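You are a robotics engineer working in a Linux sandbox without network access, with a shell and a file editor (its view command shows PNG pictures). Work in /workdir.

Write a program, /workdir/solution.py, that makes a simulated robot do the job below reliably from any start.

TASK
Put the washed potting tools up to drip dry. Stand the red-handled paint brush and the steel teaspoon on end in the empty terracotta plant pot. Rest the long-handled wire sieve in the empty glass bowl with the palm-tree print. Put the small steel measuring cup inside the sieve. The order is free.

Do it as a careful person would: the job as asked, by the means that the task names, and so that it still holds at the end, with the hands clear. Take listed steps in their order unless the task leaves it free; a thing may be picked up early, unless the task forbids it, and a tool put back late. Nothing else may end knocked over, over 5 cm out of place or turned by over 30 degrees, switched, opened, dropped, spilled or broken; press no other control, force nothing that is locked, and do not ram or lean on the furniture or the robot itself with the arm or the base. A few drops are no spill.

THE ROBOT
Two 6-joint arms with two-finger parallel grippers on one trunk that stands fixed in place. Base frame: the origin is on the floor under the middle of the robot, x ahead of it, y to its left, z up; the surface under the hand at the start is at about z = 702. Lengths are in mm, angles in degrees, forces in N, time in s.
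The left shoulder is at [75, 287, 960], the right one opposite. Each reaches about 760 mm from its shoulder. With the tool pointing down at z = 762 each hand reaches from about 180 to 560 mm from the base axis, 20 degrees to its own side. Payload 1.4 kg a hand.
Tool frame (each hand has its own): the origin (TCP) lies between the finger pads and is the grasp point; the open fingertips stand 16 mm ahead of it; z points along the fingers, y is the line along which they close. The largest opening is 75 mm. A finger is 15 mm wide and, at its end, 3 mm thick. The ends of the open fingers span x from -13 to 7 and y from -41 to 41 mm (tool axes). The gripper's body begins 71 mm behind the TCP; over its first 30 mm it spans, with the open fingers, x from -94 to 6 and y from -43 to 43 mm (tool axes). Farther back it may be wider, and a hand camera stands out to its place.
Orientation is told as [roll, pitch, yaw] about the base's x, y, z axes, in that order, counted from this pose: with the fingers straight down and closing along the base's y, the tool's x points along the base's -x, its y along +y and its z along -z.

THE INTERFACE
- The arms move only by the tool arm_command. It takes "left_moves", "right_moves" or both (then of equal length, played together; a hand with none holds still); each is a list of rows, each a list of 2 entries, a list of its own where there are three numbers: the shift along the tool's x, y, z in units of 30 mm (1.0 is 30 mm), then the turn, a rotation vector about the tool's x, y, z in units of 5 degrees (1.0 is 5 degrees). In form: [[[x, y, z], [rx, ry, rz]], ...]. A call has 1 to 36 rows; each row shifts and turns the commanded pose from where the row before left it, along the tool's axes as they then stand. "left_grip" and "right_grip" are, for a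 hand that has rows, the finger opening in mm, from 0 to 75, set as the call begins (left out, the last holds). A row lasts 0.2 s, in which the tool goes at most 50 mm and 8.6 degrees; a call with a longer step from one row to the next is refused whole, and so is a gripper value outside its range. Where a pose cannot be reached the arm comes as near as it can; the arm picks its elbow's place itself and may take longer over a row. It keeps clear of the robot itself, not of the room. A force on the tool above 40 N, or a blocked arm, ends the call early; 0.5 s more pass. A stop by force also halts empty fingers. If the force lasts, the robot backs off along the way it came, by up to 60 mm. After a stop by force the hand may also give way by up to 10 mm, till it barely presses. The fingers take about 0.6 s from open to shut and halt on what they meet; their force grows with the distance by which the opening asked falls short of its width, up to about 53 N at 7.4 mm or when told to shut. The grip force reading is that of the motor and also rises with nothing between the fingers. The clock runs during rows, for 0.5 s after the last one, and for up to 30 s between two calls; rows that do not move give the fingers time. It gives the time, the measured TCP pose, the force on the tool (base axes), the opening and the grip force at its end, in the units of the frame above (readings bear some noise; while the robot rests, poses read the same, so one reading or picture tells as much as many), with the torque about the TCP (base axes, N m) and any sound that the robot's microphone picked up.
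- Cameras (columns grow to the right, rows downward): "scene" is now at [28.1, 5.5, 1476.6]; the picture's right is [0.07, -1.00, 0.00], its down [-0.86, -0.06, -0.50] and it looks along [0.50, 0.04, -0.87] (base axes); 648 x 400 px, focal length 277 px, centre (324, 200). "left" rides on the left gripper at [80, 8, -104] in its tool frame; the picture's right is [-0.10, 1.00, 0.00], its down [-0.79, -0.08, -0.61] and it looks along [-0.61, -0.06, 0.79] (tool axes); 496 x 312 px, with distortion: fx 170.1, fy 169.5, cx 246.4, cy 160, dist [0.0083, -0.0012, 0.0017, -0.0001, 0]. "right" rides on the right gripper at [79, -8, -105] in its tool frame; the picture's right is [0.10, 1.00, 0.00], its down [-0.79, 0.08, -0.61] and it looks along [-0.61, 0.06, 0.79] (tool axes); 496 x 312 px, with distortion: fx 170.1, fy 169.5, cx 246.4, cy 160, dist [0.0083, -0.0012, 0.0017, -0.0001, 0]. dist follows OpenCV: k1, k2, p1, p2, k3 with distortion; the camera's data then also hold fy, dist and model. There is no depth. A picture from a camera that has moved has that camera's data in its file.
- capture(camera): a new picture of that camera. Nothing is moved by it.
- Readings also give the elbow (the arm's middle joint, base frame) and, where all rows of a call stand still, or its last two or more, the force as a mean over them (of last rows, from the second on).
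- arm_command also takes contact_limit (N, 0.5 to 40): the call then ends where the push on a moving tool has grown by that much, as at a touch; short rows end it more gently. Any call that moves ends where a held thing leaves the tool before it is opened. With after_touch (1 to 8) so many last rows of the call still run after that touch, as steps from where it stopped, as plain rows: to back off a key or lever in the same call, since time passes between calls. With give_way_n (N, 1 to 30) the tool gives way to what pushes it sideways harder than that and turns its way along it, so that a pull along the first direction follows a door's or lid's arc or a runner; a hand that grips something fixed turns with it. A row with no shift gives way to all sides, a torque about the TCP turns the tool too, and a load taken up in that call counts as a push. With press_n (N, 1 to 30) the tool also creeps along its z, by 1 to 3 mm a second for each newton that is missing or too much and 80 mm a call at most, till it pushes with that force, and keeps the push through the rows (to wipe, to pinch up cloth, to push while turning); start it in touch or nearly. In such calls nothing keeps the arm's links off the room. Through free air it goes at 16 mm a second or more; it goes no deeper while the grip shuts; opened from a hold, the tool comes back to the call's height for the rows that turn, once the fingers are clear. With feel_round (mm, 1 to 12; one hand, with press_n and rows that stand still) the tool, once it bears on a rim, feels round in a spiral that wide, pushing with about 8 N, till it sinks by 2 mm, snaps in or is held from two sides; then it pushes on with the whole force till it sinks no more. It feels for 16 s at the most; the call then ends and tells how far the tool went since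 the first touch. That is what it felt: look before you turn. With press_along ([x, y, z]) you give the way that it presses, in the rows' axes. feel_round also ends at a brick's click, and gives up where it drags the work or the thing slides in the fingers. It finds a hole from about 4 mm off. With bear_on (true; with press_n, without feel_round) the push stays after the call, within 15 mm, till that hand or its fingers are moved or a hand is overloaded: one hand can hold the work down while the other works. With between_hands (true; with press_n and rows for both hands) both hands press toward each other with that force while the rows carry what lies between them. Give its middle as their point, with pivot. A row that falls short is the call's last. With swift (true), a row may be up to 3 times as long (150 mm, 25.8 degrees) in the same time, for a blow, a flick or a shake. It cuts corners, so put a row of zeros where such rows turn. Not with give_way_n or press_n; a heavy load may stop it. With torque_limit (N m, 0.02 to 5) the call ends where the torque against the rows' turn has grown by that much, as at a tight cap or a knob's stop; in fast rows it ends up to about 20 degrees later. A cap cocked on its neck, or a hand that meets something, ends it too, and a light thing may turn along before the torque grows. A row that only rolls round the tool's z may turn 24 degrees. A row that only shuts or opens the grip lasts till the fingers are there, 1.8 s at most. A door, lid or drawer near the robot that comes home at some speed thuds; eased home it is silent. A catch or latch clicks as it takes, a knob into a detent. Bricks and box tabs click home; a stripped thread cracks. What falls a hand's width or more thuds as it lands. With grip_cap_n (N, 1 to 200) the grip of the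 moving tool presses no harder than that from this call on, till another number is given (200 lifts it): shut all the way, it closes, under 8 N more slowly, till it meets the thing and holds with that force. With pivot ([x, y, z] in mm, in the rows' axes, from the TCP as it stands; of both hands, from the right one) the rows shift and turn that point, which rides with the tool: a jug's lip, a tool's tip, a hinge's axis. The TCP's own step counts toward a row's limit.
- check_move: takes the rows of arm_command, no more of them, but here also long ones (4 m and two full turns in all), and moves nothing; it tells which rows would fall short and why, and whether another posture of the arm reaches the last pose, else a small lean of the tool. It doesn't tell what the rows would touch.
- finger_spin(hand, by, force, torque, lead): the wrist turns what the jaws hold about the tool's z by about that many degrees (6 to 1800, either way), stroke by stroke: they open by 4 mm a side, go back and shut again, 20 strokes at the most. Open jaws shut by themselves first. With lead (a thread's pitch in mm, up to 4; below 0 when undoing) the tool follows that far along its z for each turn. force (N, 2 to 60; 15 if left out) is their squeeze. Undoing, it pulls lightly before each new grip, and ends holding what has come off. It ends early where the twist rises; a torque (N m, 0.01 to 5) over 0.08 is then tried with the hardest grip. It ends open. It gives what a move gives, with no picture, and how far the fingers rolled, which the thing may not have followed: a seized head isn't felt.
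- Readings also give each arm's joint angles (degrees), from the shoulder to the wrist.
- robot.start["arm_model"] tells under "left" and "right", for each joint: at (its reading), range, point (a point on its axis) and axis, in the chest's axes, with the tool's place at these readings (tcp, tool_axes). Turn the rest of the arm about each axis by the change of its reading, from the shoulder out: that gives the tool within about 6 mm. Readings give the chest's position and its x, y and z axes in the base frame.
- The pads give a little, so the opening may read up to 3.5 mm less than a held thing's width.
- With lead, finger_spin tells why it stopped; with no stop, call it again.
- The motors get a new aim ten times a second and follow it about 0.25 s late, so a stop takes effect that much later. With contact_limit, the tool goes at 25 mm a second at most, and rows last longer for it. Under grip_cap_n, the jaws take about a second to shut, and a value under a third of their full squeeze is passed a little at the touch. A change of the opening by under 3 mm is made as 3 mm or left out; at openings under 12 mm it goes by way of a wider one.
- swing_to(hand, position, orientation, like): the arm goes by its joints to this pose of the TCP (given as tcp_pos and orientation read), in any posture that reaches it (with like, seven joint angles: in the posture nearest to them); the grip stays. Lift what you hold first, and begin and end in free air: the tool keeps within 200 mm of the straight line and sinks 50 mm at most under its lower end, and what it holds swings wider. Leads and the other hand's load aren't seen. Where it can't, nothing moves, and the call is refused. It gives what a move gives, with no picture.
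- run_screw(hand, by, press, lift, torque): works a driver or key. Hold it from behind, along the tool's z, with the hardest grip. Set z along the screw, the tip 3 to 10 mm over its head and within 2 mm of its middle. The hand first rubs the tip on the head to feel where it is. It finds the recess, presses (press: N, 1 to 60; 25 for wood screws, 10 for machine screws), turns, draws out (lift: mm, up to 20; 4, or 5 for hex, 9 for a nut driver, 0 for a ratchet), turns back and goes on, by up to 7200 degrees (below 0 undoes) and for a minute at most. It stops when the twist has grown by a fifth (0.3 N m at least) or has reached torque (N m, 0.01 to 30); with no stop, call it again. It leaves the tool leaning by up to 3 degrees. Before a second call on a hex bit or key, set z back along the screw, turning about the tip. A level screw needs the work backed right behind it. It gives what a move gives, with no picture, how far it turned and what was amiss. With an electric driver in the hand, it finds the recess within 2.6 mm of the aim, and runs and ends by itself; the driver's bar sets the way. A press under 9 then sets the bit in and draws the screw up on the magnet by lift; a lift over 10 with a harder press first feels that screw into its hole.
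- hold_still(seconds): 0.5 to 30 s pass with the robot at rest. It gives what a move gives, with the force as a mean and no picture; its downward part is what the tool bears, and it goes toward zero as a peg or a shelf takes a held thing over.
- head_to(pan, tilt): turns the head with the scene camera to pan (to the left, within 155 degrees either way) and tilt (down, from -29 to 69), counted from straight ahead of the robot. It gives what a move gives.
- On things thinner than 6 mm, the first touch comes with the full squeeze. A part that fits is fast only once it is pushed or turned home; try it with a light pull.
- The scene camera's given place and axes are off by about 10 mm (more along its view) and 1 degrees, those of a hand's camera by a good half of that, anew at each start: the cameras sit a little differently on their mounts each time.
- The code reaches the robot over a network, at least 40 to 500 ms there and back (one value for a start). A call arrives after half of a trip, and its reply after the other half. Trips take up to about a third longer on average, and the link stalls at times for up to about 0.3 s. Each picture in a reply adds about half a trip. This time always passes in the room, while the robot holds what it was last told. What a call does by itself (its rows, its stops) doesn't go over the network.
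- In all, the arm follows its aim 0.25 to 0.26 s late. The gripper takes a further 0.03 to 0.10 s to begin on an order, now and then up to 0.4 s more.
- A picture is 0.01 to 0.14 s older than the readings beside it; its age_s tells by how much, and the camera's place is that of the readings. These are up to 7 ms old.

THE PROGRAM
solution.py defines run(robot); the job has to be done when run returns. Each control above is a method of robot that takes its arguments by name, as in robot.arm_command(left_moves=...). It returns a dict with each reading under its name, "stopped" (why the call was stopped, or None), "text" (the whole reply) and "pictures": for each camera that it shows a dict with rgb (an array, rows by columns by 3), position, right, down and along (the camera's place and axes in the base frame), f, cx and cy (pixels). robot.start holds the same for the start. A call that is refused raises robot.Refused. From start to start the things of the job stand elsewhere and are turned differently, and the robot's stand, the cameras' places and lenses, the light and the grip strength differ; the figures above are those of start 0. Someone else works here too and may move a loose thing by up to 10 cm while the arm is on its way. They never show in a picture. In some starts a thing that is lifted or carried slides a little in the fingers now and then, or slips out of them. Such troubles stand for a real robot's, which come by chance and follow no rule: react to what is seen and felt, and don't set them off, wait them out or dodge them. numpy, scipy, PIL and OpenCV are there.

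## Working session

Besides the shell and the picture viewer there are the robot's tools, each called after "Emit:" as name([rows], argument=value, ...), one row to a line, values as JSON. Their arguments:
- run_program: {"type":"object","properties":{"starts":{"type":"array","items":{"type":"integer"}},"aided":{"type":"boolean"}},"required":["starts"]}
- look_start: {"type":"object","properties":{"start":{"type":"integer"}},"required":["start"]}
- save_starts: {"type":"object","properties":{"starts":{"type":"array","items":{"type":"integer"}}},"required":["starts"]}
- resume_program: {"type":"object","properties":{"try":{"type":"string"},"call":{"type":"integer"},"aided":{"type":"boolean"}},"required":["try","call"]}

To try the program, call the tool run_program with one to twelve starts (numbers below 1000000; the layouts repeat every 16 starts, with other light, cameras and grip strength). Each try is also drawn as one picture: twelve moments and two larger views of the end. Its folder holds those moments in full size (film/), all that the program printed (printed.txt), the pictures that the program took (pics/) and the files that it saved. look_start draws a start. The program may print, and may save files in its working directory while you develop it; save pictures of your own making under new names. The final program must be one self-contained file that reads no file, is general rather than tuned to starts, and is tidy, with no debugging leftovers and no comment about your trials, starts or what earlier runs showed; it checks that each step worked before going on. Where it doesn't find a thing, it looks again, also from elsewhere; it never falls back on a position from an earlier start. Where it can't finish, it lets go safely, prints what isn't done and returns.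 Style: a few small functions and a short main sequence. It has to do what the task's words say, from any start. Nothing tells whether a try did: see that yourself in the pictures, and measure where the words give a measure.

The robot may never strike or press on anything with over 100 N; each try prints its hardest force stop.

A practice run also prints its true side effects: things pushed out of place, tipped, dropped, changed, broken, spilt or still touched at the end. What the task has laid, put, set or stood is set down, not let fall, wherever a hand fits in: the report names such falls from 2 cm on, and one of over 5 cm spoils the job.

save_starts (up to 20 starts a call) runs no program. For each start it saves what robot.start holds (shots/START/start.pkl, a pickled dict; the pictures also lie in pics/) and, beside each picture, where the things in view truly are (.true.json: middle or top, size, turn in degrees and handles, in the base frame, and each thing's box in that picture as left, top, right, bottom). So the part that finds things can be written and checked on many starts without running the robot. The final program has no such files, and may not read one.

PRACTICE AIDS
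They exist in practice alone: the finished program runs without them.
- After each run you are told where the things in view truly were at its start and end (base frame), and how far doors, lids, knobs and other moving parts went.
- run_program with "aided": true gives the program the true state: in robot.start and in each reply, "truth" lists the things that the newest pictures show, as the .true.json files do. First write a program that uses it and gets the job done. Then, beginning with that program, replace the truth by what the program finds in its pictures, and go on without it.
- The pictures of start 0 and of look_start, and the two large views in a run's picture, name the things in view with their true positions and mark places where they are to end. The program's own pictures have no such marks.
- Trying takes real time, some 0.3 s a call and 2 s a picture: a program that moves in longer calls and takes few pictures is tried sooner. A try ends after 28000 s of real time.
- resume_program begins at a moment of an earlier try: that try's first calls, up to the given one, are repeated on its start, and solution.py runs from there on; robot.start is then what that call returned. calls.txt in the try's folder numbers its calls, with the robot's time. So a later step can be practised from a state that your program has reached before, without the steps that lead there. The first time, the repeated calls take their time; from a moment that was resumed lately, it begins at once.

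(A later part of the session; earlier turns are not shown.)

```bash
cd /workdir && cat src/c_things.py; cat dev/hooks.py
```

```text
# ------------------------------------------------------------------ things

def edge(cue, half, inner=-2.0, outer=2.5):
    """Pairs of points on both sides of an outline, given by its left half from back to front.
    The cue is stronger at the first point of each pair."""
    line = strung(half, 6)
    out = np.cross(Z, np.gradient(line, axis=0))
    pairs = line[:, None] + (out / length(out)[:, None])[:, None] * [[inner], [outer]]
    pairs[:, 0, 1] = np.maximum(pairs[:, 0, 1], 0)
    return [(cue, np.r_[pairs, pairs * [1, -1, 1]])]


def wire(cue, half, gap=4.0):
    """Pairs of points on a thin line and to each side of it."""
    return edge(cue, half, 0, gap) + edge(cue, half, 0, -gap)


def arc(radius, z):
    """The left half of a circle, from back to front."""
    return ring(radius, z, 48)[24::-1]


# Left halves of outlines, in each thing's own frame: x along it, y across it and z up.
BRUSH_HANDLE = [(-111, 0, 9), (-108, 8, 9), (-100, 13, 9), (-85, 14.5, 9), (-70, 13.5, 9), (-50, 11, 9),
                (-33, 9.5, 9), (-20, 12, 9), (-5, 19, 9), (8, 23.5, 9), (16, 24, 12), (16, 0, 15)]
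BRISTLES = [(55, 0, 15), (55, 25, 12), (110, 25.5, 9), (110, 0, 9)]
SPOON = [(-68, 0, 2), (-65, 5, 2), (-45, 4.5, 4), (-5, 3, 8), (20, 2.3, 11), (27, 5, 10), (36, 11.5, 10),
         (48, 14, 10), (60, 11.5, 11), (69, 6, 12), (72, 0, 12)]
CUP_HANDLE = [(43, 8.5, 51), (116, 10.3, 51), (123, 6.5, 51), (125, 0, 51)]
SIEVE_HANDLE = [(90, 18, 76), (122, 9.3, 76), (228, 11.3, 76), (235, 7, 76), (237, 0, 76)]
SIEVE_EAR = [(-109, 0, 83), (-105, 12, 83), (-88, 16, 83)]
SIEVE_MESH = [(0, 0), (31, 6), (58, 24), (76, 51), (82, 82), (86, 82)]  # radius and height


def revolved(profile):
    """Points all over a round wall."""
    return np.concatenate([ring(radius, z, int(1.5 * radius) + 1) for radius, z in strung(profile, 4)])


def filled(half, count=5):
    """Points all over the inside of an outline."""
    return np.concatenate([strung(half, 4) * [1, y, 1] for y in np.linspace(-1, 1, count)])


def on_handle(*spots):
    """Frames with their costs; each spot gives a place along a handle, its height and a cost."""
    x, z, cost = np.array(spots, float).T
    return pose(np.c_[x, 0 * x, z]), cost


def on_rim(radius, z):
    """Frames with their costs, along a round rim and away from its handle."""
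    return turned(Z, range(60, 301, 30)) @ pose((radius, 0, z), 90 * Z), np.zeros(9)


class Grip:
    """One way to take a thing.  Its grasps are tool poses in the thing's frame, with their costs,
    whose fingers close along the y of one of the spots' frames and stay above the table."""

    def __init__(self, spots, widths):
        """The fingers should halt between the two widths."""
        self.spots, self.widths, self.opening = spots[0], widths, widths[1] + 20
        spot, yaw, tilt, cant = combinations(range(len(spots[0])), (0, 180), range(-50, 51, 10), (-8, 0, 8))
        frames, cost = (values[spot.astype(int)] for values in spots)
        tools = frames @ turned(Z, yaw) @ turned(Y, tilt) @ turned(X, cant) @ DOWN @ pose((3, 0, -4))
        tips = moved(tools, block((-10, 4), (-self.opening / 2, self.opening / 2), (16,)))
        self.tools = tools @ pose(np.outer(-tips[..., 2].min(1).clip(None, 0) / tools[:, 2, 2], Z))
        self.cost = cost + (tilt / 30) ** 2 + (cant / 8) ** 2

    def distrust(self, grasp):
        """Makes a grasp that failed, and those like it, a little dearer."""
        self.cost += length(turn_of(inverse(grasp) @ self.tools)) < 15


def standing(skin, poses, floor):
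    """The poses, raised or lowered till the skin touches the floor."""
    return raised(poses, floor - moved(poses, skin[::5])[..., 2].min(-1))


def on_end(skin, ends, offsets, leans, floor=8):
    """Poses in the pot's frame, with their costs, of a thing that stands on one of its ends."""
    end, side, offset, lean, spin = combinations(range(len(ends)), range(0, 360, 15), offsets, leans, range(0, 360, 30))
    x, z = np.array(ends, float)[end.astype(int)].T
    poses = (turned(Z, side) @ pose(np.outer(offset, X)) @ turned(Y, lean) @ turned(Z, spin)
             @ turned(Y, 90 * np.sign(x)) @ pose(-np.c_[x, 0 * x, z]))
    cost = np.abs(lean - leans[0]) / 16 + np.abs(offset - offsets[0]) / 16 + 0.3 * np.sin(np.radians(spin)) ** 2
    return standing(skin, poses, floor), cost


def nested(centre, own_centre, tilts, roll):
    """Poses in a round vessel's frame, with their costs, of a thing that turns about a centre."""
    side, tilt, cant = combinations(range(0, 360, 5), tilts, (-1, 0, 1))
    poses = pose(centre * Z) @ turned(Z, side) @ turned(Y, tilt) @ turned(X, cant * roll) @ pose(-own_centre * Z)
    return poses, np.abs(tilt - tilts[0]) / 5 + 1.5 * np.abs(cant)


class Thing:
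    """A thing's looks and shape, and what is known of its place."""
    vessel = None  # where it belongs
    pivot = 0  # the height of the point that it rocks about
    slack = (3, 3, 0, 0, 0, 0)  # how freely a fit may shift and turn it
    rests = pose([TABLE * Z])  # the ways in which it may lie on the table
    fallen, toppled = (), False  # its models for when it has fallen over, and whether this is one

    def __init__(self, name, least, edges, skin):
        """A fit counts as a sighting if its quality is over least."""
        self.name, self.least, self.edges, self.skin = name, least, edges, skin
        self.pose, self.in_doubt, self.lost, self.done, self.tries = None, False, False, False, 0
        self.upright = self

    def points(self):
        return moved(self.pose, self.skin)

    def off_vessel(self, T):
        """How far a pose of the thing is to the side of its vessel's middle."""
        return length((place(T) - place(self.vessel.pose))[:2]) if self.vessel else np.inf


class Utensil(Thing):
    """A thing to put away, with the ways to hold it, to set it in its vessel and to rest there."""
    slack = (3, 3, 0, 0, 0, 2)
    dip = 0  # how much lower than planned the fingers go to take it
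    laid = pose(TABLE * Z)  # how it is set down on the table

    def __init__(self, *looks, vessel, grips, goals=None, stands=None):
        """The first grip is the usual one; the others serve to fetch the thing from a tight place."""
        super().__init__(*looks)
        self.vessel, self.grips, self.grip, self.goals, self.stands = vessel, grips, grips[0], goals, stands


def on_its_side(cup, side):
    """The cup as it lies when it has fallen over, with its handle on edge.  Let go with a slight
    lean, it settles on its base again."""
    lying = standing(cup.skin, turned(X, 85 * side) @ turned(Z, -14 * side) @ pose(-51 * Z), 0)
    angle = np.radians(np.linspace(0, 65, 6))
    arch = np.c_[0 * angle, np.sin(angle), np.cos(angle)]
    back, front = 35 * arch + (-51, 0, 38), 39 * arch + (0, 0, 38)
    (_, body), = edge("steel", np.r_[back, front[::-1]], -4, 6)
    edges = [("steel", moved(turned(Z, -90 * side), body))] + edge("line", [(48, 0, 36), (120, 0, 19)], 0, 5)
    form = Utensil(cup.name, 0.26, edges, moved(lying, cup.skin), vessel=cup.vessel,
                   grips=[Grip(on_handle((95, 16, 0)), (-2, 20))])
    form.upright, form.toppled = cup, True
    form.laid = standing(cup.skin, turned(X, 20 * side), TABLE + 2) @ inverse(lying)
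    return form


def plant_pot():
    edges = edge("clay", arc(61, 111), -3, 3) + edge("clay", arc(41, 4), -3, 3) + edge("dark", arc(54, 115))
    return Thing("plant pot", 0.11, edges, revolved([(0, 9), (32, 9), (53, 115), (61, 113)]))


def glass_bowl():
    edges = edge("line", arc(83, 77), 0, 7) + edge("line", arc(83, 77), 0, -20)
    return Thing("glass bowl", 0.18, edges, revolved([(0, 8), (40, 10), (70, 40), (81, 81), (84, 81)]))


def teaspoon(pot):
    skin, ends = filled(SPOON), [(-68, 2), (72, 11)]
    spoon = Utensil("teaspoon", 0.23, edge("steel", SPOON) + edge("line", SPOON, -3, 5), skin, vessel=pot,
                    grips=[Grip(on_handle((-25, 6, 0), (10, 9, 3)), (2, 9)), Grip(on_handle((-55, 3, 0)), (3, 12)),
                           Grip(on_handle((48, 9, 0)), (20, 32))],
                    goals=on_end(skin, ends, (8, 0), (18, 12, 6)), stands=on_end(skin, ends, (-20, 0, 15), (15, 28)))
    spoon.dip = 4  # it is so thin that the fingertips should touch the table
    return spoon


def wire_sieve(bowl):
    edges = (edge("steel", arc(88, 82), -4, 4) + wire("steel", SIEVE_HANDLE) + wire("line", SIEVE_HANDLE)
             + wire("steel", SIEVE_EAR))
    skin = np.r_[revolved(SIEVE_MESH), filled(SIEVE_HANDLE), filled(SIEVE_EAR)]
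    sieve = Utensil("sieve", 0.09, edges, skin, vessel=bowl,
                    grips=[Grip(on_handle((135, 76, 0), (165, 76, 1.5)), (19, 29)), Grip(on_rim(84, 78), (2, 11))],
                    goals=nested(108, 82, (3, 0, -3), 5), stands=nested(108, 82, (-4, 4, 12), 6))
    sieve.pivot, sieve.slack = 81, (3, 3, 0, 3, 3, 2)  # it rocks on its round bottom
    sieve.rests = pose((TABLE + 81) * Z) @ turned(Y, (5, 19)) @ pose(-81 * Z)
    sieve.laid = sieve.rests[0]
    return sieve


def measuring_cup(sieve):
    edges = edge("steel", arc(40, 51)[:-2]) + edge("steel", CUP_HANDLE)
    skin = np.r_[revolved([(0, 1), (34, 1), (40, 51)]), filled(CUP_HANDLE)]
    cup = Utensil("measuring cup", 0.2, edges, skin, vessel=sieve,
                  grips=[Grip(on_handle((108, 51, 0)), (16, 23)), Grip(on_rim(39, 43), (2, 9))],
                  goals=nested(82, 68, (-16, -20), 10), stands=nested(80, 68, (-14, -22, -30), 12))
    cup.fallen = on_its_side(cup, 1), on_its_side(cup, -1)
    return cup


def paint_brush(pot):
    skin = np.concatenate([filled(BRUSH_HANDLE[:-1] + BRISTLES[1:3], 11) * [1, 1, 0] + z * Z for z in (1, 16)])
    return Utensil("brush", 0.22, edge("red", BRUSH_HANDLE) + edge("dark", BRISTLES), skin, vessel=pot,
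                   grips=[Grip(on_handle((-35, 9, 0), (-75, 9, 0.5)), (17, 33)),
                          Grip(on_handle((35, 9, 0), (80, 9, 4)), (42, 55))],
                   goals=on_end(skin, [(110, 9)], (0, -7, 7), (18, 12, 6), floor=12),
                   stands=on_end(skin, [(110, 9), (-111, 9)], (-15, 5), (18, 30)))


def models():
    """The vessels, then the utensils in the order in which they are put away."""
    pot, bowl = plant_pot(), glass_bowl()
    sieve = wire_sieve(bowl)
    return [pot, bowl, teaspoon(pot), sieve, measuring_cup(sieve), paint_brush(pot)]


# ------------------------------------------------------------------ finding things

def agreement(thing, poses, views, every=1):
    """For each pose: how well the thing's edges show in the views, and how much of them is in sight."""
    score, sight = np.zeros((2, len(poses)))
    for view in views:
        local = (inverse(view.pose) @ poses).astype(np.float32)
        for cue, pairs in thing.edges:
            points = pairs[::every].reshape(-1, 3).astype(np.float32)
            values = view.sample(view.cues[cue], moved(local, points))
            contrast = values[:, ::2] - values[:, 1::2]
            score += np.nansum(contrast, 1)
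            sight += np.isfinite(contrast).sum(1)
    count = sum(len(pairs[::every]) for _, pairs in thing.edges)
    return score / count, sight / count


def showing(thing, views):
    """How well the part of a thing that is in sight shows in its place, and how large that part is."""
    (score,), (sight,) = agreement(thing, thing.pose[None], views)
    return score / max(sight, 0.1), sight


def missing(thing, views):
    """Whether the views show a thing's place well, but not the thing."""
    quality, sight = showing(thing, views)
    return sight > 0.5 and quality < 0.5 * thing.least


def best_fit(thing, views, before, after, guesses, spread, pull=0.0):
    """Finds the step (shift and turn) between two poses that makes the thing agree best with the
    views, starting from guesses; pull draws it toward no step.  Gives the pose and its quality."""
    random = np.random.default_rng(0)
    for keep, tries, scale, every in (60, 25, 1, 4), (15, 40, 0.5, 3), (4, 60, 0.25, 2), (2, 60, 0.1, 1), (1, 1, 0, 1):
        poses = before @ pose(guesses[:, :3], guesses[:, 3:]) @ after
        score, sight = agreement(thing, poses, views, every)
        order = np.argsort(pull * length(guesses / np.maximum(spread, 1e-3)) - score)[:keep]
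        steps = random.normal(size=(tries, keep, 6)) * spread * scale
        guesses = np.r_[guesses[order], (guesses[order] + steps).reshape(-1, 6)]
    return poses[order[0]], score[order[0]] / max(sight[order[0]], 0.6)


def fit_near(thing, views, frame, guess, spread, pull):
    """Fits a thing close to a guess, with the given spread along and about the frame's axes."""
    guesses = np.random.default_rng(0).normal(size=(2000, 6)) * spread * np.linspace(0, 3, 2000)[:, None]
    return best_fit(thing, views, frame, inverse(frame) @ guess, guesses, spread, pull)


def nudge(thing, views, guess):
    """Fits a thing at rest close to a guess."""
    frame = pose(place(guess @ pose(thing.pivot * Z)), heading(guess[:3, 0]) * Z)
    return fit_near(thing, views, frame, guess, thing.slack, 0.012)


def in_hand(thing, views, tool, hold):
    """Fits a held thing, which may have slid or swung between the fingers.  The old hold stands if
    the thing shows too faintly, as steel does in front of steel."""
    found, quality = fit_near(thing, views, tool, tool @ hold, (2.5, 2, 1.5, 4, 4, 2), 0.01)
    return found if quality > 0.7 * thing.least else tool @ hold, quality


def search_level(thing, views, middle, reach):
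    """Finds a thing that is shifted and turned on the level from a pose; the first view has to show it."""
    shifts = np.arange(-reach, reach, 6)
    guesses = combinations(shifts, shifts, [0], [0], [0], range(0, 360 if thing.vessel else 1, 10)).T
    before, after = pose(place(middle)), pose(-place(middle)) @ middle
    score = np.concatenate([agreement(thing, before @ pose(some[:, :3], some[:, 3:]) @ after, views[:1], 4)[0]
                            for some in np.array_split(guesses, len(guesses) // 5000 + 1)])
    found, _ = best_fit(thing, views, before, after, guesses[np.argsort(-score)[:2000]], (3, 3, 0, 0, 0, 4))
    return nudge(thing, views, found)


def search_table(thing, views, spot=(480, 0), reach=400):
    """Finds a thing that lies on the table within reach of the spot."""
    fits = [search_level(thing, views, pose((*spot[:2], 0)) @ rest, reach) for rest in thing.rests]
    return max(fits, key=lambda fit: fit[1])


def search_vessel(thing, views):
    """Finds a thing that rests in its vessel, by preference about as it was last known to be."""
    stands, pivot, fits = thing.stands[0], pose(thing.pivot * Z), []
    change = length(moved(thing.vessel.pose @ stands, thing.skin[::20]) - thing.points()[::20]).max(-1)
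    for count in 30, len(stands):
        tried = np.resize(stands[np.argsort(change)[:count]], (10000, 4, 4)) @ pivot
        guesses = np.c_[np.random.default_rng(0).normal(place(tried), 4), turn_of(tried)]
        found, _ = best_fit(thing, views, thing.vessel.pose, inverse(pivot), guesses, (4, 4, 3, 5, 5, 5))
        fits.append(fit_near(thing, views, found @ pivot, found, (2,) * 6, 0))
    return fits[int(fits[1][1] > 1.5 * fits[0][1])]


# ================= development hooks
import pickle, time
LOG = open('log.txt', 'w')
STATE = dict(n=0, truth={}, t0=time.process_time(), sim=0, pics=[])
TRUE = {'brush': 'paint brush', 'plant pot': 'clay plant pot', 'teaspoon': 'teaspoon', 'measuring cup': 'measuring cup', 'sieve': 'sieve', 'glass bowl': 'medium palm-print bowl'}
np.set_printoptions(precision=1, suppress=True, linewidth=220)
def log(*a):
    print('%3d %5.1f' % (STATE['n'], STATE['sim']), *a, file=LOG, flush=True)
class Spy:
    def __init__(self, r):
        self.r, self.start, self.Refused = r, r.start, r.Refused
    def __getattr__(self, k):
        def call(**kw):
            rep = getattr(self.r, k)(**kw); STATE['n'] += 1; STATE['sim'] = rep.get('time_s', STATE['sim'])
            for t in rep.get('truth') or []:
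                old = STATE['truth'].get(t['name']); STATE['truth'][t['name']] = t; th = STATE.get('thing')
                if old and 'tumbler' not in t['name'] and length(np.subtract(old['centre'], t['centre'])) > 6 and not (th and TRUE[th.name] == t['name']):
                    log('!! moved', t['name'], old['centre'], '->', t['centre'], 'tcps', np.round(rep.get('left_tcp_pos', 0)), np.round(rep.get('right_tcp_pos', 0)))
            STATE['last'] = rep
            if rep.get('stopped') or 'sound' in rep.get('text', '') or 'out of reach' in rep.get('text', ''): log('!!', k, str(rep.get('stopped'))[:90], [l[:100] for l in rep['text'].split('\n') if 'sound' in l or 'reach' in l])
            return rep
        return call
def wrap(owner, name, after):
    f = owner[name] if isinstance(owner, dict) else getattr(owner, name)
    def g(*a, **k):
        r = f(*a, **k); after(r, *a, **k); return r
    if isinstance(owner, dict): owner[name] = g
    else: setattr(owner, name, g)
def _view(r, v, picture, *a): v.rgb = np.asarray(picture['rgb']); v.n = STATE['n']
wrap(View, '__init__', _view)
def brief(T): return '%s r%s' % (place(T), turn_of(T))
def versus(th, P):
    t = STATE['truth'].get(TRUE[th.name]); lo, hi = th.skin.min(0), th.skin.max(0)
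    mid = moved(P, ((lo + hi) / 2)[None])[0]; tilt = np.degrees(np.arccos(np.clip(P[2, 2], -1, 1)))
    s = 'mid %s yaw %.0f tilt %.0f' % (mid, heading(P[:3, 0]), tilt)
    return s + (' TRUE d%s yaw %s tilt %s foot %s' % (mid - t['centre'] - STATE.get('gauge', 0), t['yaw'], t['tilt'], t['foot_top_z']) if t else '')
def crop(v, th, P, size=260):
    pts = np.concatenate([p.mean(1) for _, p in th.edges]); c = np.array(v.pixels(v.local(moved(P, pts)))).T
    lo, hi = np.maximum(c.min(0), 0), np.minimum(c.max(0), v.rgb.shape[1::-1]); mid = (lo + hi) / 2; k = size / max((hi - lo).max() * 1.3, 110)
    A = np.array([[k, 0, size / 2 - k * mid[0]], [0, k, size / 2 - k * mid[1]]])
    im = cv2.warpAffine(v.rgb, A, (size, size), flags=cv2.INTER_CUBIC)
    for x, y in (c @ A[:, :2].T + A[:, 2])[::2]: cv2.circle(im, (int(np.clip(x, -999, 999) * 8), int(np.clip(y, -999, 999) * 8)), 7, (0, 255, 255), -1, cv2.LINE_AA, 3)
    return im
DEPTH = [0]
def nest(name, after):
    f = globals()[name]
    def g(*a, **k):
        DEPTH[0] += 1; r = f(*a, **k); DEPTH[0] -= 1
        if not DEPTH[0]: after(r, *a, **k)
        return r
    globals()[name] = g
def fitted(label):
    def after(r, th, views, *a):
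        if label == 'level' and STATE.get('near') is not None and length(place(r[0]) - place(STATE['near'])) < 5: return
        if label == 'nudge': STATE['near'] = r[0]
        if r[0] is None: return log(label, th.name, 'None q%.2f' % r[1])
        each = ' '.join('%.2f/%.2f' % (s[0] / max(n[0], .01), n[0]) for s, n in (agreement(th, r[0][None], [v]) for v in views[:4]))
        log(label, th.name, 'q%.2f' % r[1], '(%s)' % each, versus(th, r[0]))
        if label == 'hand': log('    hold change', brief(inverse(a[0]) @ r[0] @ inverse(a[1])))
        if len(views) < 6 and label in ('hand', 'nudge', 'vessel'):
            for v in (views[:2] if len(views) < 3 else views[1:3]):
                im = crop(v, th, r[0]); cv2.putText(im, '%d %s %.2f' % (v.n, label, r[1]), (3, 14), 0, .5, (255, 255, 0), 1, cv2.LINE_AA); STATE['pics'].append(im)
        FITS.append((label, th.name, r, [keep(v) for v in views], a, dict(STATE['truth'])))
    return after
FITS, VIEWS = [], {}
def keep(v):
    d = {k: x for k, x in vars(v).items() if k != 'cues'}; d['open'] = np.isfinite(v.cues['red'])
    VIEWS.setdefault(v.n, d['rgb']); d['rgb'] = VIEWS[v.n]; d['open'] = np.packbits(d['open']); return d
for n, l in (('search_table', 'table'), ('nudge', 'nudge'), ('in_hand', 'hand'), ('search_vessel', 'vessel'), ('search_level', 'level')): nest(n, fitted(l))
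def _missing(r, th, views):
    s, n = agreement(th, th.pose[None], views)
    if r: log('!! missing', th.name, '%.2f/%.2f' % (s[0] / n[0], n[0]))
wrap(globals(), 'missing', _missing)
def _cal(r, views, links): log('cal', r[1], *[l.errors[:9] for l in links.values()])
wrap(globals(), 'calibrate', _cal)
def _move(r, self, arms, poses):
    STATE['thing'] = self.thing; g = r[2]; log('plan', self.thing.name, r[3].hand, 'cost %.1f' % r[0], 'grasp x%.0f tilt %.0f cant %.0f cam %+.0f' % (g[0, 3], np.degrees(np.arcsin(g[0, 2])), np.degrees(np.arcsin(g[1, 2])), g[0, 0]), 'q', r[3].link.solve(self.thing.pose @ g)[0].round(), '->', r[3].link.solve(r[1] @ g)[0].round(), place(r[1]))
wrap(Planner, 'move', _move)
def _rake(r, self, arms):
    STATE['thing'] = self.thing; T = self.thing.pose @ r[1][0]
    log('rake', self.thing.name, r[2].hand, 'cost %.1f' % r[0], 'at', place(r[1][0]), 'to', place(r[1][1]), 'lean %.0f cant %.0f' % (np.degrees(np.arccos(min(1, -T[2, 2]))), np.degrees(np.arcsin(T[2, 1]))), 'room %.0f' % cKDTree(self.others).query(moved(T, gripper_skin(0)))[0].min(), 'q', r[2].link.solve(T)[0].round())
wrap(Planner, 'rake', _rake)
def _aim(r, b, arm, th, hold, goal, final): log('aim', final, brief(inverse(goal) @ r), 'at', place(r), 'spare %.1f' % arm.link.solve(r @ inverse(hold))[1])
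wrap(Bench, 'aim', _aim)
def _track(r, b, th, views): log('!! shift' if r > 25 else 'shift', th.name, '%.0f' % r)
wrap(Bench, 'track', _track)
def held(arm):
    th = STATE.get('thing'); t = th and STATE['truth'].get(TRUE[th.name])
    if not t or arm.width > th.grip.widths[1] + 5: return ''
    return 'w%.1f in tool %s' % (arm.width, moved(inverse(arm.tool()), (np.array(t['centre']) + STATE.get('gauge', 0))[None])[0])
def _follow(r, arm, postures, pace=1, **k):
    F = np.array(STATE['last'][arm.hand + '_wrist_force'])
    if held(arm) or abs(F).max() > 8: log('      .', 'lag %.1f' % abs(arm.sent - arm.q).max(), 'z %.0f' % place(arm.tool())[2], 'F', F.round(), held(arm))
def _ready(r, b):
    d = [moved(t.pose, ((t.skin.min(0) + t.skin.max(0)) / 2)[None])[0] - STATE['truth'][TRUE[t.name]]['centre'] for t in b.things if t.name in ('teaspoon', 'brush', 'measuring cup') and TRUE[t.name] in STATE['truth']]
    if d: STATE['gauge'] = np.median(d, 0) * [1, 1, 0]; log('gauge', STATE['gauge'])
wrap(Bench, 'get_ready', _ready)
wrap(Arm, 'follow', _follow)
def _lower(r, arm, goal, *a): log('lowered', place(arm.tool()) - place(goal), turn_of(inverse(goal) @ arm.tool()))
wrap(Arm, 'lower_to', _lower)
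def _grip(r, arm, o): log('grip', o, '->', arm.width, STATE['last'][arm.hand + '_grasp_force'], 'F', np.array(STATE['last'][arm.hand + '_wrist_force']), held(arm))
wrap(Arm, 'grip', _grip)
_run = run
def run(robot):
    try:
        _run(Spy(robot))
    finally:
        for k, n in TRUE.items():
            t = STATE['truth'].get(n)
            if t: log('end', k, t['centre'], 'tilt', t['tilt'], t['foot_top_z'])
        log('cpu %.0f' % (time.process_time() - STATE['t0'])); p = STATE['pics']
        if p:
            p = p + [p[0] * 0] * (-len(p) % 6)
            cv2.imwrite('fits.jpg', np.vstack([np.hstack(p[i:i + 6]) for i in range(0, len(p), 6)])[..., ::-1])
        pickle.dump((FITS, {k: v for k, v in robot.start.items() if k != 'pictures'}), open('fits.pkl', 'wb'))
```

```bash
cd /workdir && ls runs | grep 031; for s in 5 8; do echo "=== $s"; grep -nE '!!|rake|plan |end |grip ' runs/031_start$s/log.txt | cut -c1-200 | sed -E 's/ +/ /g' | head -90; done
```

```text
031_start13
031_start5
031_start7
031_start8
=== 5
9: 33 91.1 !! STAGE brush gap 75 mid [ 517.4 -258.6 710.5] yaw -135 tilt 0 TRUE d[ 94.1 -48.3 0.5] yaw -103.0 tilt 0 foot [702.0, 719.0]
10: 34 126.4 grip 0 -> 0.0 42.0 F [ 0.5 0.1 -0.6] w0.0 in tool [ 364.9 -613.3 289.8]
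14: 39 138.0 !! arm_command None ['left hand out of reach, approached as far as the arm can: row 2 (row 2: the arm would meet the robot']
16: 40 142.2 !! failed the arm fell short
19: 50 170.7 !! STAGE brush gap 73 mid [ 516.2 -258.7 710.5] yaw -135 tilt 0 TRUE d[ 92.9 -48.4 0.5] yaw -103.0 tilt 0 foot [702.0, 719.0]
20: 51 175.6 grip 0 -> 0.0 41.7 F [ 1.2 1. -0.1] w0.0 in tool [ 364.6 -614.9 282. ]
24: 56 187.3 !! arm_command None ['left hand out of reach, approached as far as the arm can: row 1 (row 1: the arm would meet the robot']
26: 57 191.5 !! failed the arm fell short
29: 67 219.9 !! STAGE teaspoon gap 10 mid [576. 3.4 709. ] yaw 103 tilt 0 TRUE d[66.7 15.7 0. ] yaw 103.0 tilt 0 foot [702.0, 716.0]
30: 68 223.6 grip 0 -> 0.0 41.6 F [ 0.9 -0.2 -1.3] w0.0 in tool [ 156.3 -556.5 271. ]
43: 79 253.7 !! missing teaspoon 0.00/1.00
45: 87 276.9 !! STAGED teaspoon pot 298 bowl 91 mid [568.1 7.4 709. ] yaw 110 tilt 0 TRUE d[-1.2 1.7 0. ] yaw 111.0 tilt 18 foot [698.0, 721.0] vessels [[646.0, -289.0, 759.0], [670.0, 0.0, 742.0]
46: 87 276.9 rake teaspoon left cost 7.3 at [16.6 -9.1 15.4] to [10.8 65.6 15.4] lean 30 cant 30 room 9 q [ 36. 69. 65. 16. 100. -69.]
47: 88 282.4 grip 0 -> 0.0 42.3 F [1.7 2. 0.2] w0.0 in tool [ 99. -593.8 268.2]
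52: 92 294.8 !! moved medium palm-print bowl [670.0, 0.0, 742.0] -> [641.0, 95.0, 742.0] tcps [564. 12. 745.] [ 207. -475. 1001.]
61:100 314.9 !! missing teaspoon -0.01/1.00
62:100 314.9 !! missing glass bowl -0.01/1.00
69:108 338.0 !! RAKED teaspoon pot 311 bowl 180 mid [488.9 -13.1 709. ] yaw 107 tilt 0 TRUE d[-0.5 -2.8 0. ] yaw 105.0 tilt 13 foot [699.0, 720.0] vessels [[646.0, -289.0, 759.0], [641.0, 95.0, 742.0
70:108 338.0 !! STAGE teaspoon gap 18 mid [556.7 40.9 709. ] yaw 150 tilt 0 TRUE d[67.4 51.2 0. ] yaw 105.0 tilt 13 foot [699.0, 720.0]
71:109 341.5 grip 0 -> 0.0 41.0 F [2.9 2.7 1.3] w0.0 in tool [ 171. -540.7 270.3]
84:120 372.2 !! missing teaspoon -0.01/1.00
86:128 395.2 !! STAGED teaspoon pot 339 bowl 103 mid [545.2 43.9 709. ] yaw -179 tilt 0 TRUE d[-0.1 1.2 0. ] yaw -178.0 tilt 18 foot [698.0, 721.0] vessels [[646.0, -289.0, 759.0], [641.0, 95.0, 74
87:128 395.2 rake teaspoon right cost 6.6 at [15.3 -2.4 16.7] to [ 9.5 72.3 16.7] lean 45 cant -21 room 21 q [ 36. 61. 84. -10. 76. -51.]
88:129 400.8 grip 0 -> 0.0 44.1 F [ 1.5 -1.7 0.9] w0.0 in tool [182.3 553.7 331.3]
100:141 434.2 !! missing teaspoon -0.07/1.00
106:149 457.2 !! RAKED teaspoon pot 351 bowl 90 mid [551.6 54.4 709. ] yaw 175 tilt 0 TRUE d[-0.7 -2.3 0. ] yaw 177.0 tilt 17 foot [698.0, 721.0] vessels [[646.0, -289.0, 759.0], [641.0, 95.0, 742.0
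107:149 457.2 !! STAGE teaspoon gap 8 mid [566.8 82.8 709. ] yaw 129 tilt 0 TRUE d[14.5 26.1 0. ] yaw 177.0 tilt 17 foot [698.0, 721.0]
108:150 460.5 grip 0 -> 0.0 44.0 F [ 1.1 -1.8 -0.9] w0.0 in tool [184.7 564.8 335.6]
120:163 494.9 !! missing teaspoon 0.02/1.00
127:171 517.5 !! STAGED teaspoon pot 379 bowl 70 mid [560.6 86.9 709. ] yaw 139 tilt 0 TRUE d[-1.7 -0.8 0. ] yaw 141.0 tilt 18 foot [698.0, 721.0] vessels [[646.0, -289.0, 759.0], [641.0, 95.0, 742.
128:172 517.5 plan teaspoon left cost inf grasp x-40 tilt 49 cant -8 cam -1 q [ 29. 90. 23. 87. 105. 117.] -> [ 53. 112. 23. -87. 122. -31.] [ 666.9 -283.1 774.1]
129:172 517.5 plan teaspoon left cost inf grasp x-40 tilt 49 cant -8 cam -1 q [ 29. 90. 23. 87. 105. 117.] -> [ 27. 52. 112. -36. 101. 17.] [562.1 85.6 702. ]
130:172 517.5 plan teaspoon left cost inf grasp x-74 tilt 49 cant -8 cam -1 q [ 29. 89. 23. 87. 104. 117.] -> [ 30. 49. 120. -41. 103. 18.] [562.1 85.6 702. ]
131:172 517.5 plan teaspoon left cost inf grasp x35 tilt 49 cant -8 cam -1 q [ 27. 90. 23. 87. 106. 117.] -> [ 23. 60. 90. -24. 98. 14.] [562.1 85.6 702. ]
132:172 517.5 rake teaspoon left cost 50.9 at [18.3 -6.2 13.4] to [12.4 68.5 13.4] lean 45 cant 45 room 4 q [ 35. 65. 81. 0. 123. -46.]
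133:172 517.5 plan sieve left cost 13.9 grasp x131 tilt 20 cant -8 cam -1 q [ 4. 58. 65. 39. 80. -2.] -> [ 10. 67. 40. 70. 107. 115.] [630.7 93.9 728.1]
134:172 517.5 plan sieve left cost 16.6 grasp x131 tilt 20 cant 0 cam -1 q [ 6. 58. 65. 39. 88. 1.] -> [-13. 25. 124. 32. 102. 107.] [425.3 247.1 702.3]
135:173 530.9 grip 49 -> 49.4 0.2 F [ 1.5 0.9 -0.3] 
140:181 546.2 grip 0 -> 25.7 56.4 F [-1.1 -0.2 1.4] w25.7 in tool [66.6 3.4 1.6]
160:197 574.0 grip 49 -> 48.5 0.0 F [-6.5 0. 0.6] 
161:200 582.8 !! missing sieve 0.01/1.00
165:208 604.4 plan teaspoon left cost inf grasp x-40 tilt 49 cant -8 cam -1 q [ 29. 90. 23. 87. 105. 117.] -> [ 53. 112. 23. -87. 122. -31.] [ 666.9 -283.1 774.1]
166:208 604.4 plan teaspoon left cost inf grasp x-40 tilt 49 cant -8 cam -1 q [ 29. 90. 23. 87. 105. 117.] -> [ 27. 52. 112. -36. 101. 17.] [562.1 85.6 702. ]
167:208 604.4 plan teaspoon left cost inf grasp x-74 tilt 49 cant -8 cam -1 q [ 29. 89. 23. 87. 104. 117.] -> [ 30. 49. 120. -41. 103. 18.] [562.1 85.6 702. ]
168:208 604.4 plan teaspoon left cost inf grasp x35 tilt 49 cant -8 cam -1 q [ 27. 90. 23. 87. 106. 117.] -> [ 23. 60. 90. -24. 98. 14.] [562.1 85.6 702. ]
169:208 604.4 rake teaspoon left cost 54.2 at [18.3 -6.2 13.4] to [12.4 68.5 13.4] lean 45 cant 45 room 3 q [ 35. 65. 81. 0. 123. -46.]
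170:208 604.4 plan measuring cup left cost 7.4 grasp x103 tilt 40 cant 0 cam -1 q [ 40. 43. 106. -3. 61. -38.] -> [ 19. 67. 52. 2. 121. 31.] [655.9 102. 750.3]
171:208 604.4 plan measuring cup right cost 11.8 grasp x111 tilt 0 cant 0 cam +1 q [ 44. 49. 87. 41. 93. -54.] -> [ 44. 49. 85. 42. 93. -59.] [375.5 61.7 702. ]
172:209 620.5 grip 43 -> 42.7 0.1 F [2.3 1.6 1.2] 
176:217 637.5 grip 0 -> 19.4 56.7 F [-2.2 2.4 1.3] w19.4 in tool [ 65.2 1.4 -20.1]
196:233 667.3 grip 43 -> 43.4 0.1 F [-3.9 1.2 1.7] 
198:236 677.4 !! missing measuring cup 0.07/1.00
205:244 699.4 plan teaspoon left cost inf grasp x-40 tilt 49 cant -8 cam -1 q [ 29. 90. 23. 87. 105. 117.] -> [ 53. 112. 23. -87. 122. -31.] [ 666.9 -283.1 774.1]
206:244 699.4 plan teaspoon left cost inf grasp x-40 tilt 49 cant -8 cam -1 q [ 29. 90. 23. 87. 105. 117.] -> [ 27. 52. 112. -36. 101. 17.] [562.1 85.6 702. ]
207:244 699.4 plan teaspoon left cost inf grasp x-74 tilt 49 cant -8 cam -1 q [ 29. 89. 23. 87. 104. 117.] -> [ 30. 49. 120. -41. 103. 18.] [562.1 85.6 702. ]
208:244 699.4 plan teaspoon left cost inf grasp x35 tilt 49 cant -8 cam -1 q [ 27. 90. 23. 87. 106. 117.] -> [ 23. 60. 90. -24. 98. 14.] [562.1 85.6 702. ]
209:244 699.4 rake teaspoon right cost 35.3 at [ 51.1 -14.7 13.4] to [40.3 60.4 13.4] lean 45 cant -45 room 23 q [ 53. 80. 50. 6. 116. -67.]
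210:244 699.4 plan brush right cost 1.6 grasp x-33 tilt 10 cant -0 cam +1 q [ 28. 55. 86. 41. 101. -52.] -> [ 7. 45. 90. -19. 113. 9.] [ 676.6 -294.5 818.3]
211:245 717.2 grip 53 -> 52.6 0.0 F [ 1.4 -1.7 1.4] 
215:253 733.3 grip 0 -> 22.6 56.5 F [-0.1 0. 1.9] w22.6 in tool [32.4 -2. 13.5]
235:269 764.3 grip 53 -> 52.6 0.1 F [0.3 0.5 2.4] 
236:272 773.0 !! missing brush 0.09/1.00
241:280 793.2 plan teaspoon left cost inf grasp x-40 tilt 49 cant -8 cam -1 q [ 29. 90. 23. 87. 105. 117.] -> [ 54. 112. 23. -87. 127. -36.] [ 666.2 -284.8 774.1]
242:280 793.2 plan teaspoon left cost inf grasp x-40 tilt 49 cant -8 cam -1 q [ 29. 90. 23. 87. 105. 117.] -> [ 27. 52. 112. -36. 101. 17.] [562.1 85.6 702. ]
243:280 793.2 plan teaspoon left cost inf grasp x-74 tilt 49 cant -8 cam -1 q [ 29. 89. 23. 87. 104. 117.] -> [ 30. 49. 120. -41. 103. 18.] [562.1 85.6 702. ]
244:280 793.2 plan teaspoon left cost inf grasp x35 tilt 49 cant -8 cam -1 q [ 27. 90. 23. 87. 106. 117.] -> [ 23. 60. 90. -24. 98. 14.] [562.1 85.6 702. ]
245:280 793.2 rake teaspoon right cost 35.3 at [ 51.1 -14.7 13.4] to [40.3 60.4 13.4] lean 45 cant -45 room 23 q [ 53. 80. 50. 6. 116. -67.]
246:280 793.2 end brush [683.0, -300.0, 805.0] tilt 58 [707.0, 904.0]
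247:280 793.2 end plant pot [646.0, -289.0, 759.0] tilt 0 [702.0, 817.0]
248:280 793.2 end teaspoon [572.0, 83.0, 709.0] tilt 18 [698.0, 721.0]
249:280 793.2 end measuring cup [686.0, 120.0, 778.0] tilt 17 [727.0, 830.0]
250:280 793.2 end sieve [625.0, 153.0, 773.0] tilt 3 [717.0, 829.0]
251:280 793.2 end glass bowl [641.0, 95.0, 742.0] tilt 0 [702.0, 783.0]
=== 8
11: 33 86.9 !! STAGE brush gap 32 mid [ 539.5 -204.5 710.5] yaw 105 tilt 0 TRUE d[80.3 1.2 0.5] yaw 79.0 tilt 0 foot [702.0, 719.0]
12: 34 121.3 grip 0 -> 0.0 41.2 F [-0.2 -0.3 -0.7] w0.0 in tool [ 346.5 -656.9 252.4]
21: 43 141.8 !! arm_command stopped in row 5 (left hand): the force on the tool passed its limit at 40 N (the readings []
23: 44 145.9 !! failed stopped in row 5 (left hand): the force on the tool passed its limit at 40 N (the readings are from after the stop); the commanded pose is now the measured one
25: 47 156.7 !! missing brush 0.07/1.00
30: 55 177.0 !! STAGE brush gap 36 mid [ 539.8 -211. 710.5] yaw 96 tilt 0 TRUE d[68.6 -0.3 0.5] yaw 87.0 tilt 0 foot [702.0, 719.0]
31: 56 182.3 grip 0 -> 0.0 0.0 F [ 1.7 1.6 -0.2] w0.0 in tool [ 340.1 -674.3 243.9]
40: 65 201.4 !! arm_command stopped in row 4 (left hand): the force on the tool passed its limit at 40 N (the readings []
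42: 66 205.6 !! failed stopped in row 4 (left hand): the force on the tool passed its limit at 40 N (the readings are from after the stop); the commanded pose is now the measured one
47: 77 235.2 !! STAGE teaspoon gap 33 mid [565.2 27.8 709. ] yaw 60 tilt 0 TRUE d[ 43.1 -15.5 0. ] yaw 82.0 tilt 0 foot [702.0, 716.0]
48: 78 241.8 grip 0 -> 0.0 0.1 F [0.8 1.7 0. ] w0.0 in tool [ 123.7 -540.3 255.4]
60: 89 267.9 !! missing teaspoon -0.01/1.00
66: 97 289.7 !! STAGED teaspoon pot 265 bowl 115 mid [560.3 29.7 709. ] yaw 55 tilt 0 TRUE d[-0.9 -0.6 0. ] yaw 57.0 tilt 18 foot [698.0, 721.0] vessels [[603.0, -231.0, 759.0], [670.0, 0.0, 742.0]]
67: 97 289.7 rake teaspoon left cost 37.7 at [ 53.6 -21.5 18.4] to [42.8 53.6 18.4] lean 30 cant 26 room 12 q [ 18. 66. 73. 20. 66. -117.]
68: 98 289.7 plan teaspoon right cost 35.3 grasp x-36 tilt 40 cant 0 cam -1 q [ 29. 63. 77. 4. 75. -21.] -> [-2. 64. 57. 52. 58. 89.] [ 590.7 -193.3 775.3]
69: 98 289.7 plan teaspoon right cost 15.8 grasp x-35 tilt 30 cant -8 cam -1 q [ 33. 65. 67. 18. 88. -20.] -> [ 30. 70. 56. 36. 67. -65.] [527.5 33.7 702. ]
70: 99 302.3 grip 29 -> 29.4 0.0 F [ 1.5 -0.8 0.8] 
74:107 319.0 grip 0 -> 1.4 57.1 F [-3.3 -2.1 4. ] w1.4 in tool [-29. 4.2 25.9]
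78:110 322.3 grip 29 -> 29.2 0.0 F [-0.7 -0.4 -0.6] 
79:113 332.4 !! missing teaspoon -0.03/1.00
85:121 354.2 plan teaspoon right cost 34.0 grasp x-33 tilt 20 cant -8 cam -1 q [ 35. 76. 44. 41. 89. -30.] -> [ 23. 71. 58. 45. 148. -82.] [ 596.7 -270. 775.3]
86:121 354.2 plan teaspoon right cost 12.1 grasp x-35 tilt 30 cant -8 cam -1 q [ 33. 66. 66. 19. 83. -29.] -> [ 31. 67. 62. 32. 68. -63.] [511.1 42.4 702. ]
87:122 363.4 grip 29 -> 29.2 0.0 F [ 2. -1.8 0.5] 
92:130 380.4 grip 0 -> 1.4 57.0 F [-4.3 -2.9 6.1] w1.4 in tool [-25.6 1. 23.7]
96:133 383.2 grip 29 -> 29.2 0.0 F [-5.2 -3.7 5.3] 
97:136 393.6 !! missing teaspoon 0.04/1.00
103:144 415.2 plan teaspoon left cost 35.8 grasp x11 tilt -20 cant -8 cam -1 q [ 16. 69. 63. 38. 69. 101.] -> [ 43. 81. 48. -22. 98. 25.] [ 614.5 -203.9 774.7]
104:144 415.2 plan teaspoon right cost 14.0 grasp x-35 tilt 30 cant -8 cam -1 q [ 31. 69. 59. 26. 75. -44.] -> [ 32. 67. 62. 32. 68. -63.] [510.4 44.1 702. ]
105:145 424.6 grip 29 -> 29.4 0.1 F [ 1.4 -0.4 1.6] 
110:153 442.0 grip 0 -> 1.4 57.3 F [-4.1 -2.7 6.3] w1.4 in tool [-26.4 2.3 24.8]
114:156 444.8 grip 29 -> 29.2 0.2 F [-3.9 -2.5 5.5] 
116:160 456.3 !! missing teaspoon 0.05/1.00
122:168 477.9 plan teaspoon left cost 36.0 grasp x10 tilt -20 cant 0 cam -1 q [ 16. 69. 62. 41. 68. 113.] -> [ 44. 83. 40. -14. 76. -23.] [ 578.7 -245.8 774.7]
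123:168 477.9 plan teaspoon left cost 14.2 grasp x-12 tilt -40 cant -8 cam +1 q [ 22. 62. 76. 13. 57. -51.] -> [ 27. 62. 77. 8. 63. -41.] [538.2 10.5 702. ]
124:169 487.3 grip 29 -> 29.0 0.0 F [ 0.3 0.9 -1. ] 
129:177 504.7 grip 0 -> 6.0 56.8 F [-4.9 2.5 9. ] w6.0 in tool [16.8 -0.7 -6.1]
150:192 523.0 grip 29 -> 29.0 0.1 F [-3.4 0.8 2.2] 
151:196 534.1 !! missing teaspoon -0.03/1.00
153:204 556.1 plan teaspoon right cost 5.2 grasp x-27 tilt 20 cant -8 cam +1 q [ 21. 71. 59. 39. 74. 102.] -> [ 19. 56. 73. 24. 146. 62.] [ 615.8 -253.3 777.9]
154:205 559.6 grip 29 -> 29.4 0.1 F [ 0.2 -0.3 -0.4] 
160:213 576.2 grip 0 -> 6.7 57.1 F [-5.8 -4.1 6.4] w6.7 in tool [21.5 1.2 19.8]
169:219 582.8 !! arm_command stopped in row 5 (right hand): the held thing left the tool; the commanded pose is now the []
170:220 584.5 grip 29 -> 29.0 0.1 F [-1. -0.9 0.1] 
171:223 593.6 !! missing teaspoon 0.04/1.00
173:231 615.6 plan teaspoon right cost 33.3 grasp x-22 tilt -0 cant -8 cam +1 q [23. 77. 41. 55. 91. 84.] -> [ 0. 54. 101. -42. 58. -10.] [ 640.4 -211.9 774.8]
174:231 615.6 plan teaspoon right cost 13.4 grasp x-22 tilt -0 cant -8 cam +1 q [23. 77. 41. 55. 91. 84.] -> [ 28. 71. 53. 49. 94. 107.] [528.9 2.3 702. ]
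175:232 624.8 grip 29 -> 29.0 0.0 F [ 1.7 -0.6 1. ] 
180:240 641.7 grip 0 -> 6.7 57.0 F [-3.3 -2.7 7.4] w6.7 in tool [22.4 -0.3 9. ]
202:255 660.6 grip 29 -> 28.8 0.1 F [ 0.4 -0.3 -0.2] 
205:266 692.6 plan teaspoon right cost 5.7 grasp x-29 tilt 30 cant -0 cam +1 q [ 18. 81. 42. 53. 62. 100.] -> [ 10. 44. 99. -15. 102. 8.] [ 630.9 -230.9 780.4]
206:267 696.1 grip 29 -> 28.8 0.1 F [ 0.7 -1.4 1.5] 
211:275 713.2 grip 0 -> 6.9 57.0 F [-6.4 -1.9 6.5] w6.9 in tool [20.7 0.1 24.2]
232:291 740.7 grip 29 -> 28.8 0.1 F [-2.1 0.2 0.9] 
233:294 748.8 !! missing teaspoon -0.01/1.00
237:302 768.6 plan sieve left cost inf grasp x130 tilt 49 cant -8 cam -1 q [ 1. 45. 104. -12. 71. -8.] -> [21. 82. 23. 27. 98. 24.] [667.6 -8.5 728.4]
238:302 768.6 plan sieve left cost 6.2 grasp x131 tilt 20 cant 0 cam -1 q [ 5. 62. 58. 46. 85. -7.] -> [ 23. 31. 114. 36. 72. -96.] [444.1 281.4 702.3]
239:303 773.5 grip 49 -> 49.0 0.1 F [ 0. 0.2 -1.2] 
243:311 788.4 grip 0 -> 25.5 56.7 F [-0.6 0.4 1.7] w25.5 in tool [71.8 -0.6 1.6]
263:327 812.7 grip 49 -> 48.5 0.1 F [ 0.8 -0.2 -0.1] 
265:339 844.8 plan sieve left cost 1.0 grasp x139 tilt -20 cant 0 cam +1 q [ 29. 30. 118. 31. 112. 90.] -> [23. 57. 61. 40. 84. -8.] [673.2 -2.9 728.1]
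266:340 850.3 grip 49 -> 48.5 0.0 F [3.3 1. 1.4] 
270:348 864.1 grip 0 -> 25.5 56.7 F [-1.8 1.7 2.5] w25.5 in tool [-60.5 2.5 49.9]
290:364 889.8 grip 49 -> 48.5 0.0 F [-5.2 0.7 1.1] 
292:367 898.7 !! missing glass bowl 0.09/1.00
301:383 945.0 plan measuring cup right cost 3.0 grasp x113 tilt -40 cant 0 cam +1 q [ 25. 44. 103. 16. 56. -60.] -> [29. 59. 57. 37. 97. 10.] [659.9 -5.9 743.7]
302:384 951.2 grip 43 -> 42.8 0.2 F [0. 0.3 0.1] 
306:392 966.8 grip 0 -> 19.3 57.2 F [-0.5 -0.8 1.6] w19.3 in tool [-36.9 -2.7 63.3]
326:407 991.7 grip 43 -> 43.5 0.0 F [-0.2 0.8 0.2] 
333:418 1022.8 plan brush right cost 1.1 grasp x-33 tilt 10 cant -0 cam +1 q [-2. 52. 96. 34. 82. 90.] -> [ 10. 42. 98. -20. 103. 6.] [ 646.5 -235.3 818.3]
334:419 1031.0 grip 53 -> 53.4 0.0 F [ 2.4 -1.9 1.1] 
338:427 1044.3 grip 0 -> 22.8 56.7 F [-2.9 0.2 1.1] w22.8 in tool [33. 3.3 14.3]
358:443 1072.9 grip 53 -> 52.7 0.0 F [-2.4 -0.5 1. ] 
359:446 1081.5 !! missing teaspoon 0.01/1.00
365:454 1101.3 end brush [638.0, -236.0, 809.0] tilt 62 [707.0, 910.0]
366:454 1101.3 end plant pot [603.0, -231.0, 759.0] tilt 0 [702.0, 817.0]
367:454 1101.3 end teaspoon [635.0, -231.0, 775.0] tilt 70 [707.0, 843.0]
368:454 1101.3 end measuring cup [620.0, -16.0, 774.0] tilt 13 [730.0, 818.0]
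369:454 1101.3 end sieve [616.0, 33.0, 776.0] tilt 2 [722.0, 830.0]
370:454 1101.3 end glass bowl [670.0, 0.0, 742.0] tilt 0 [702.0, 783.0]
```

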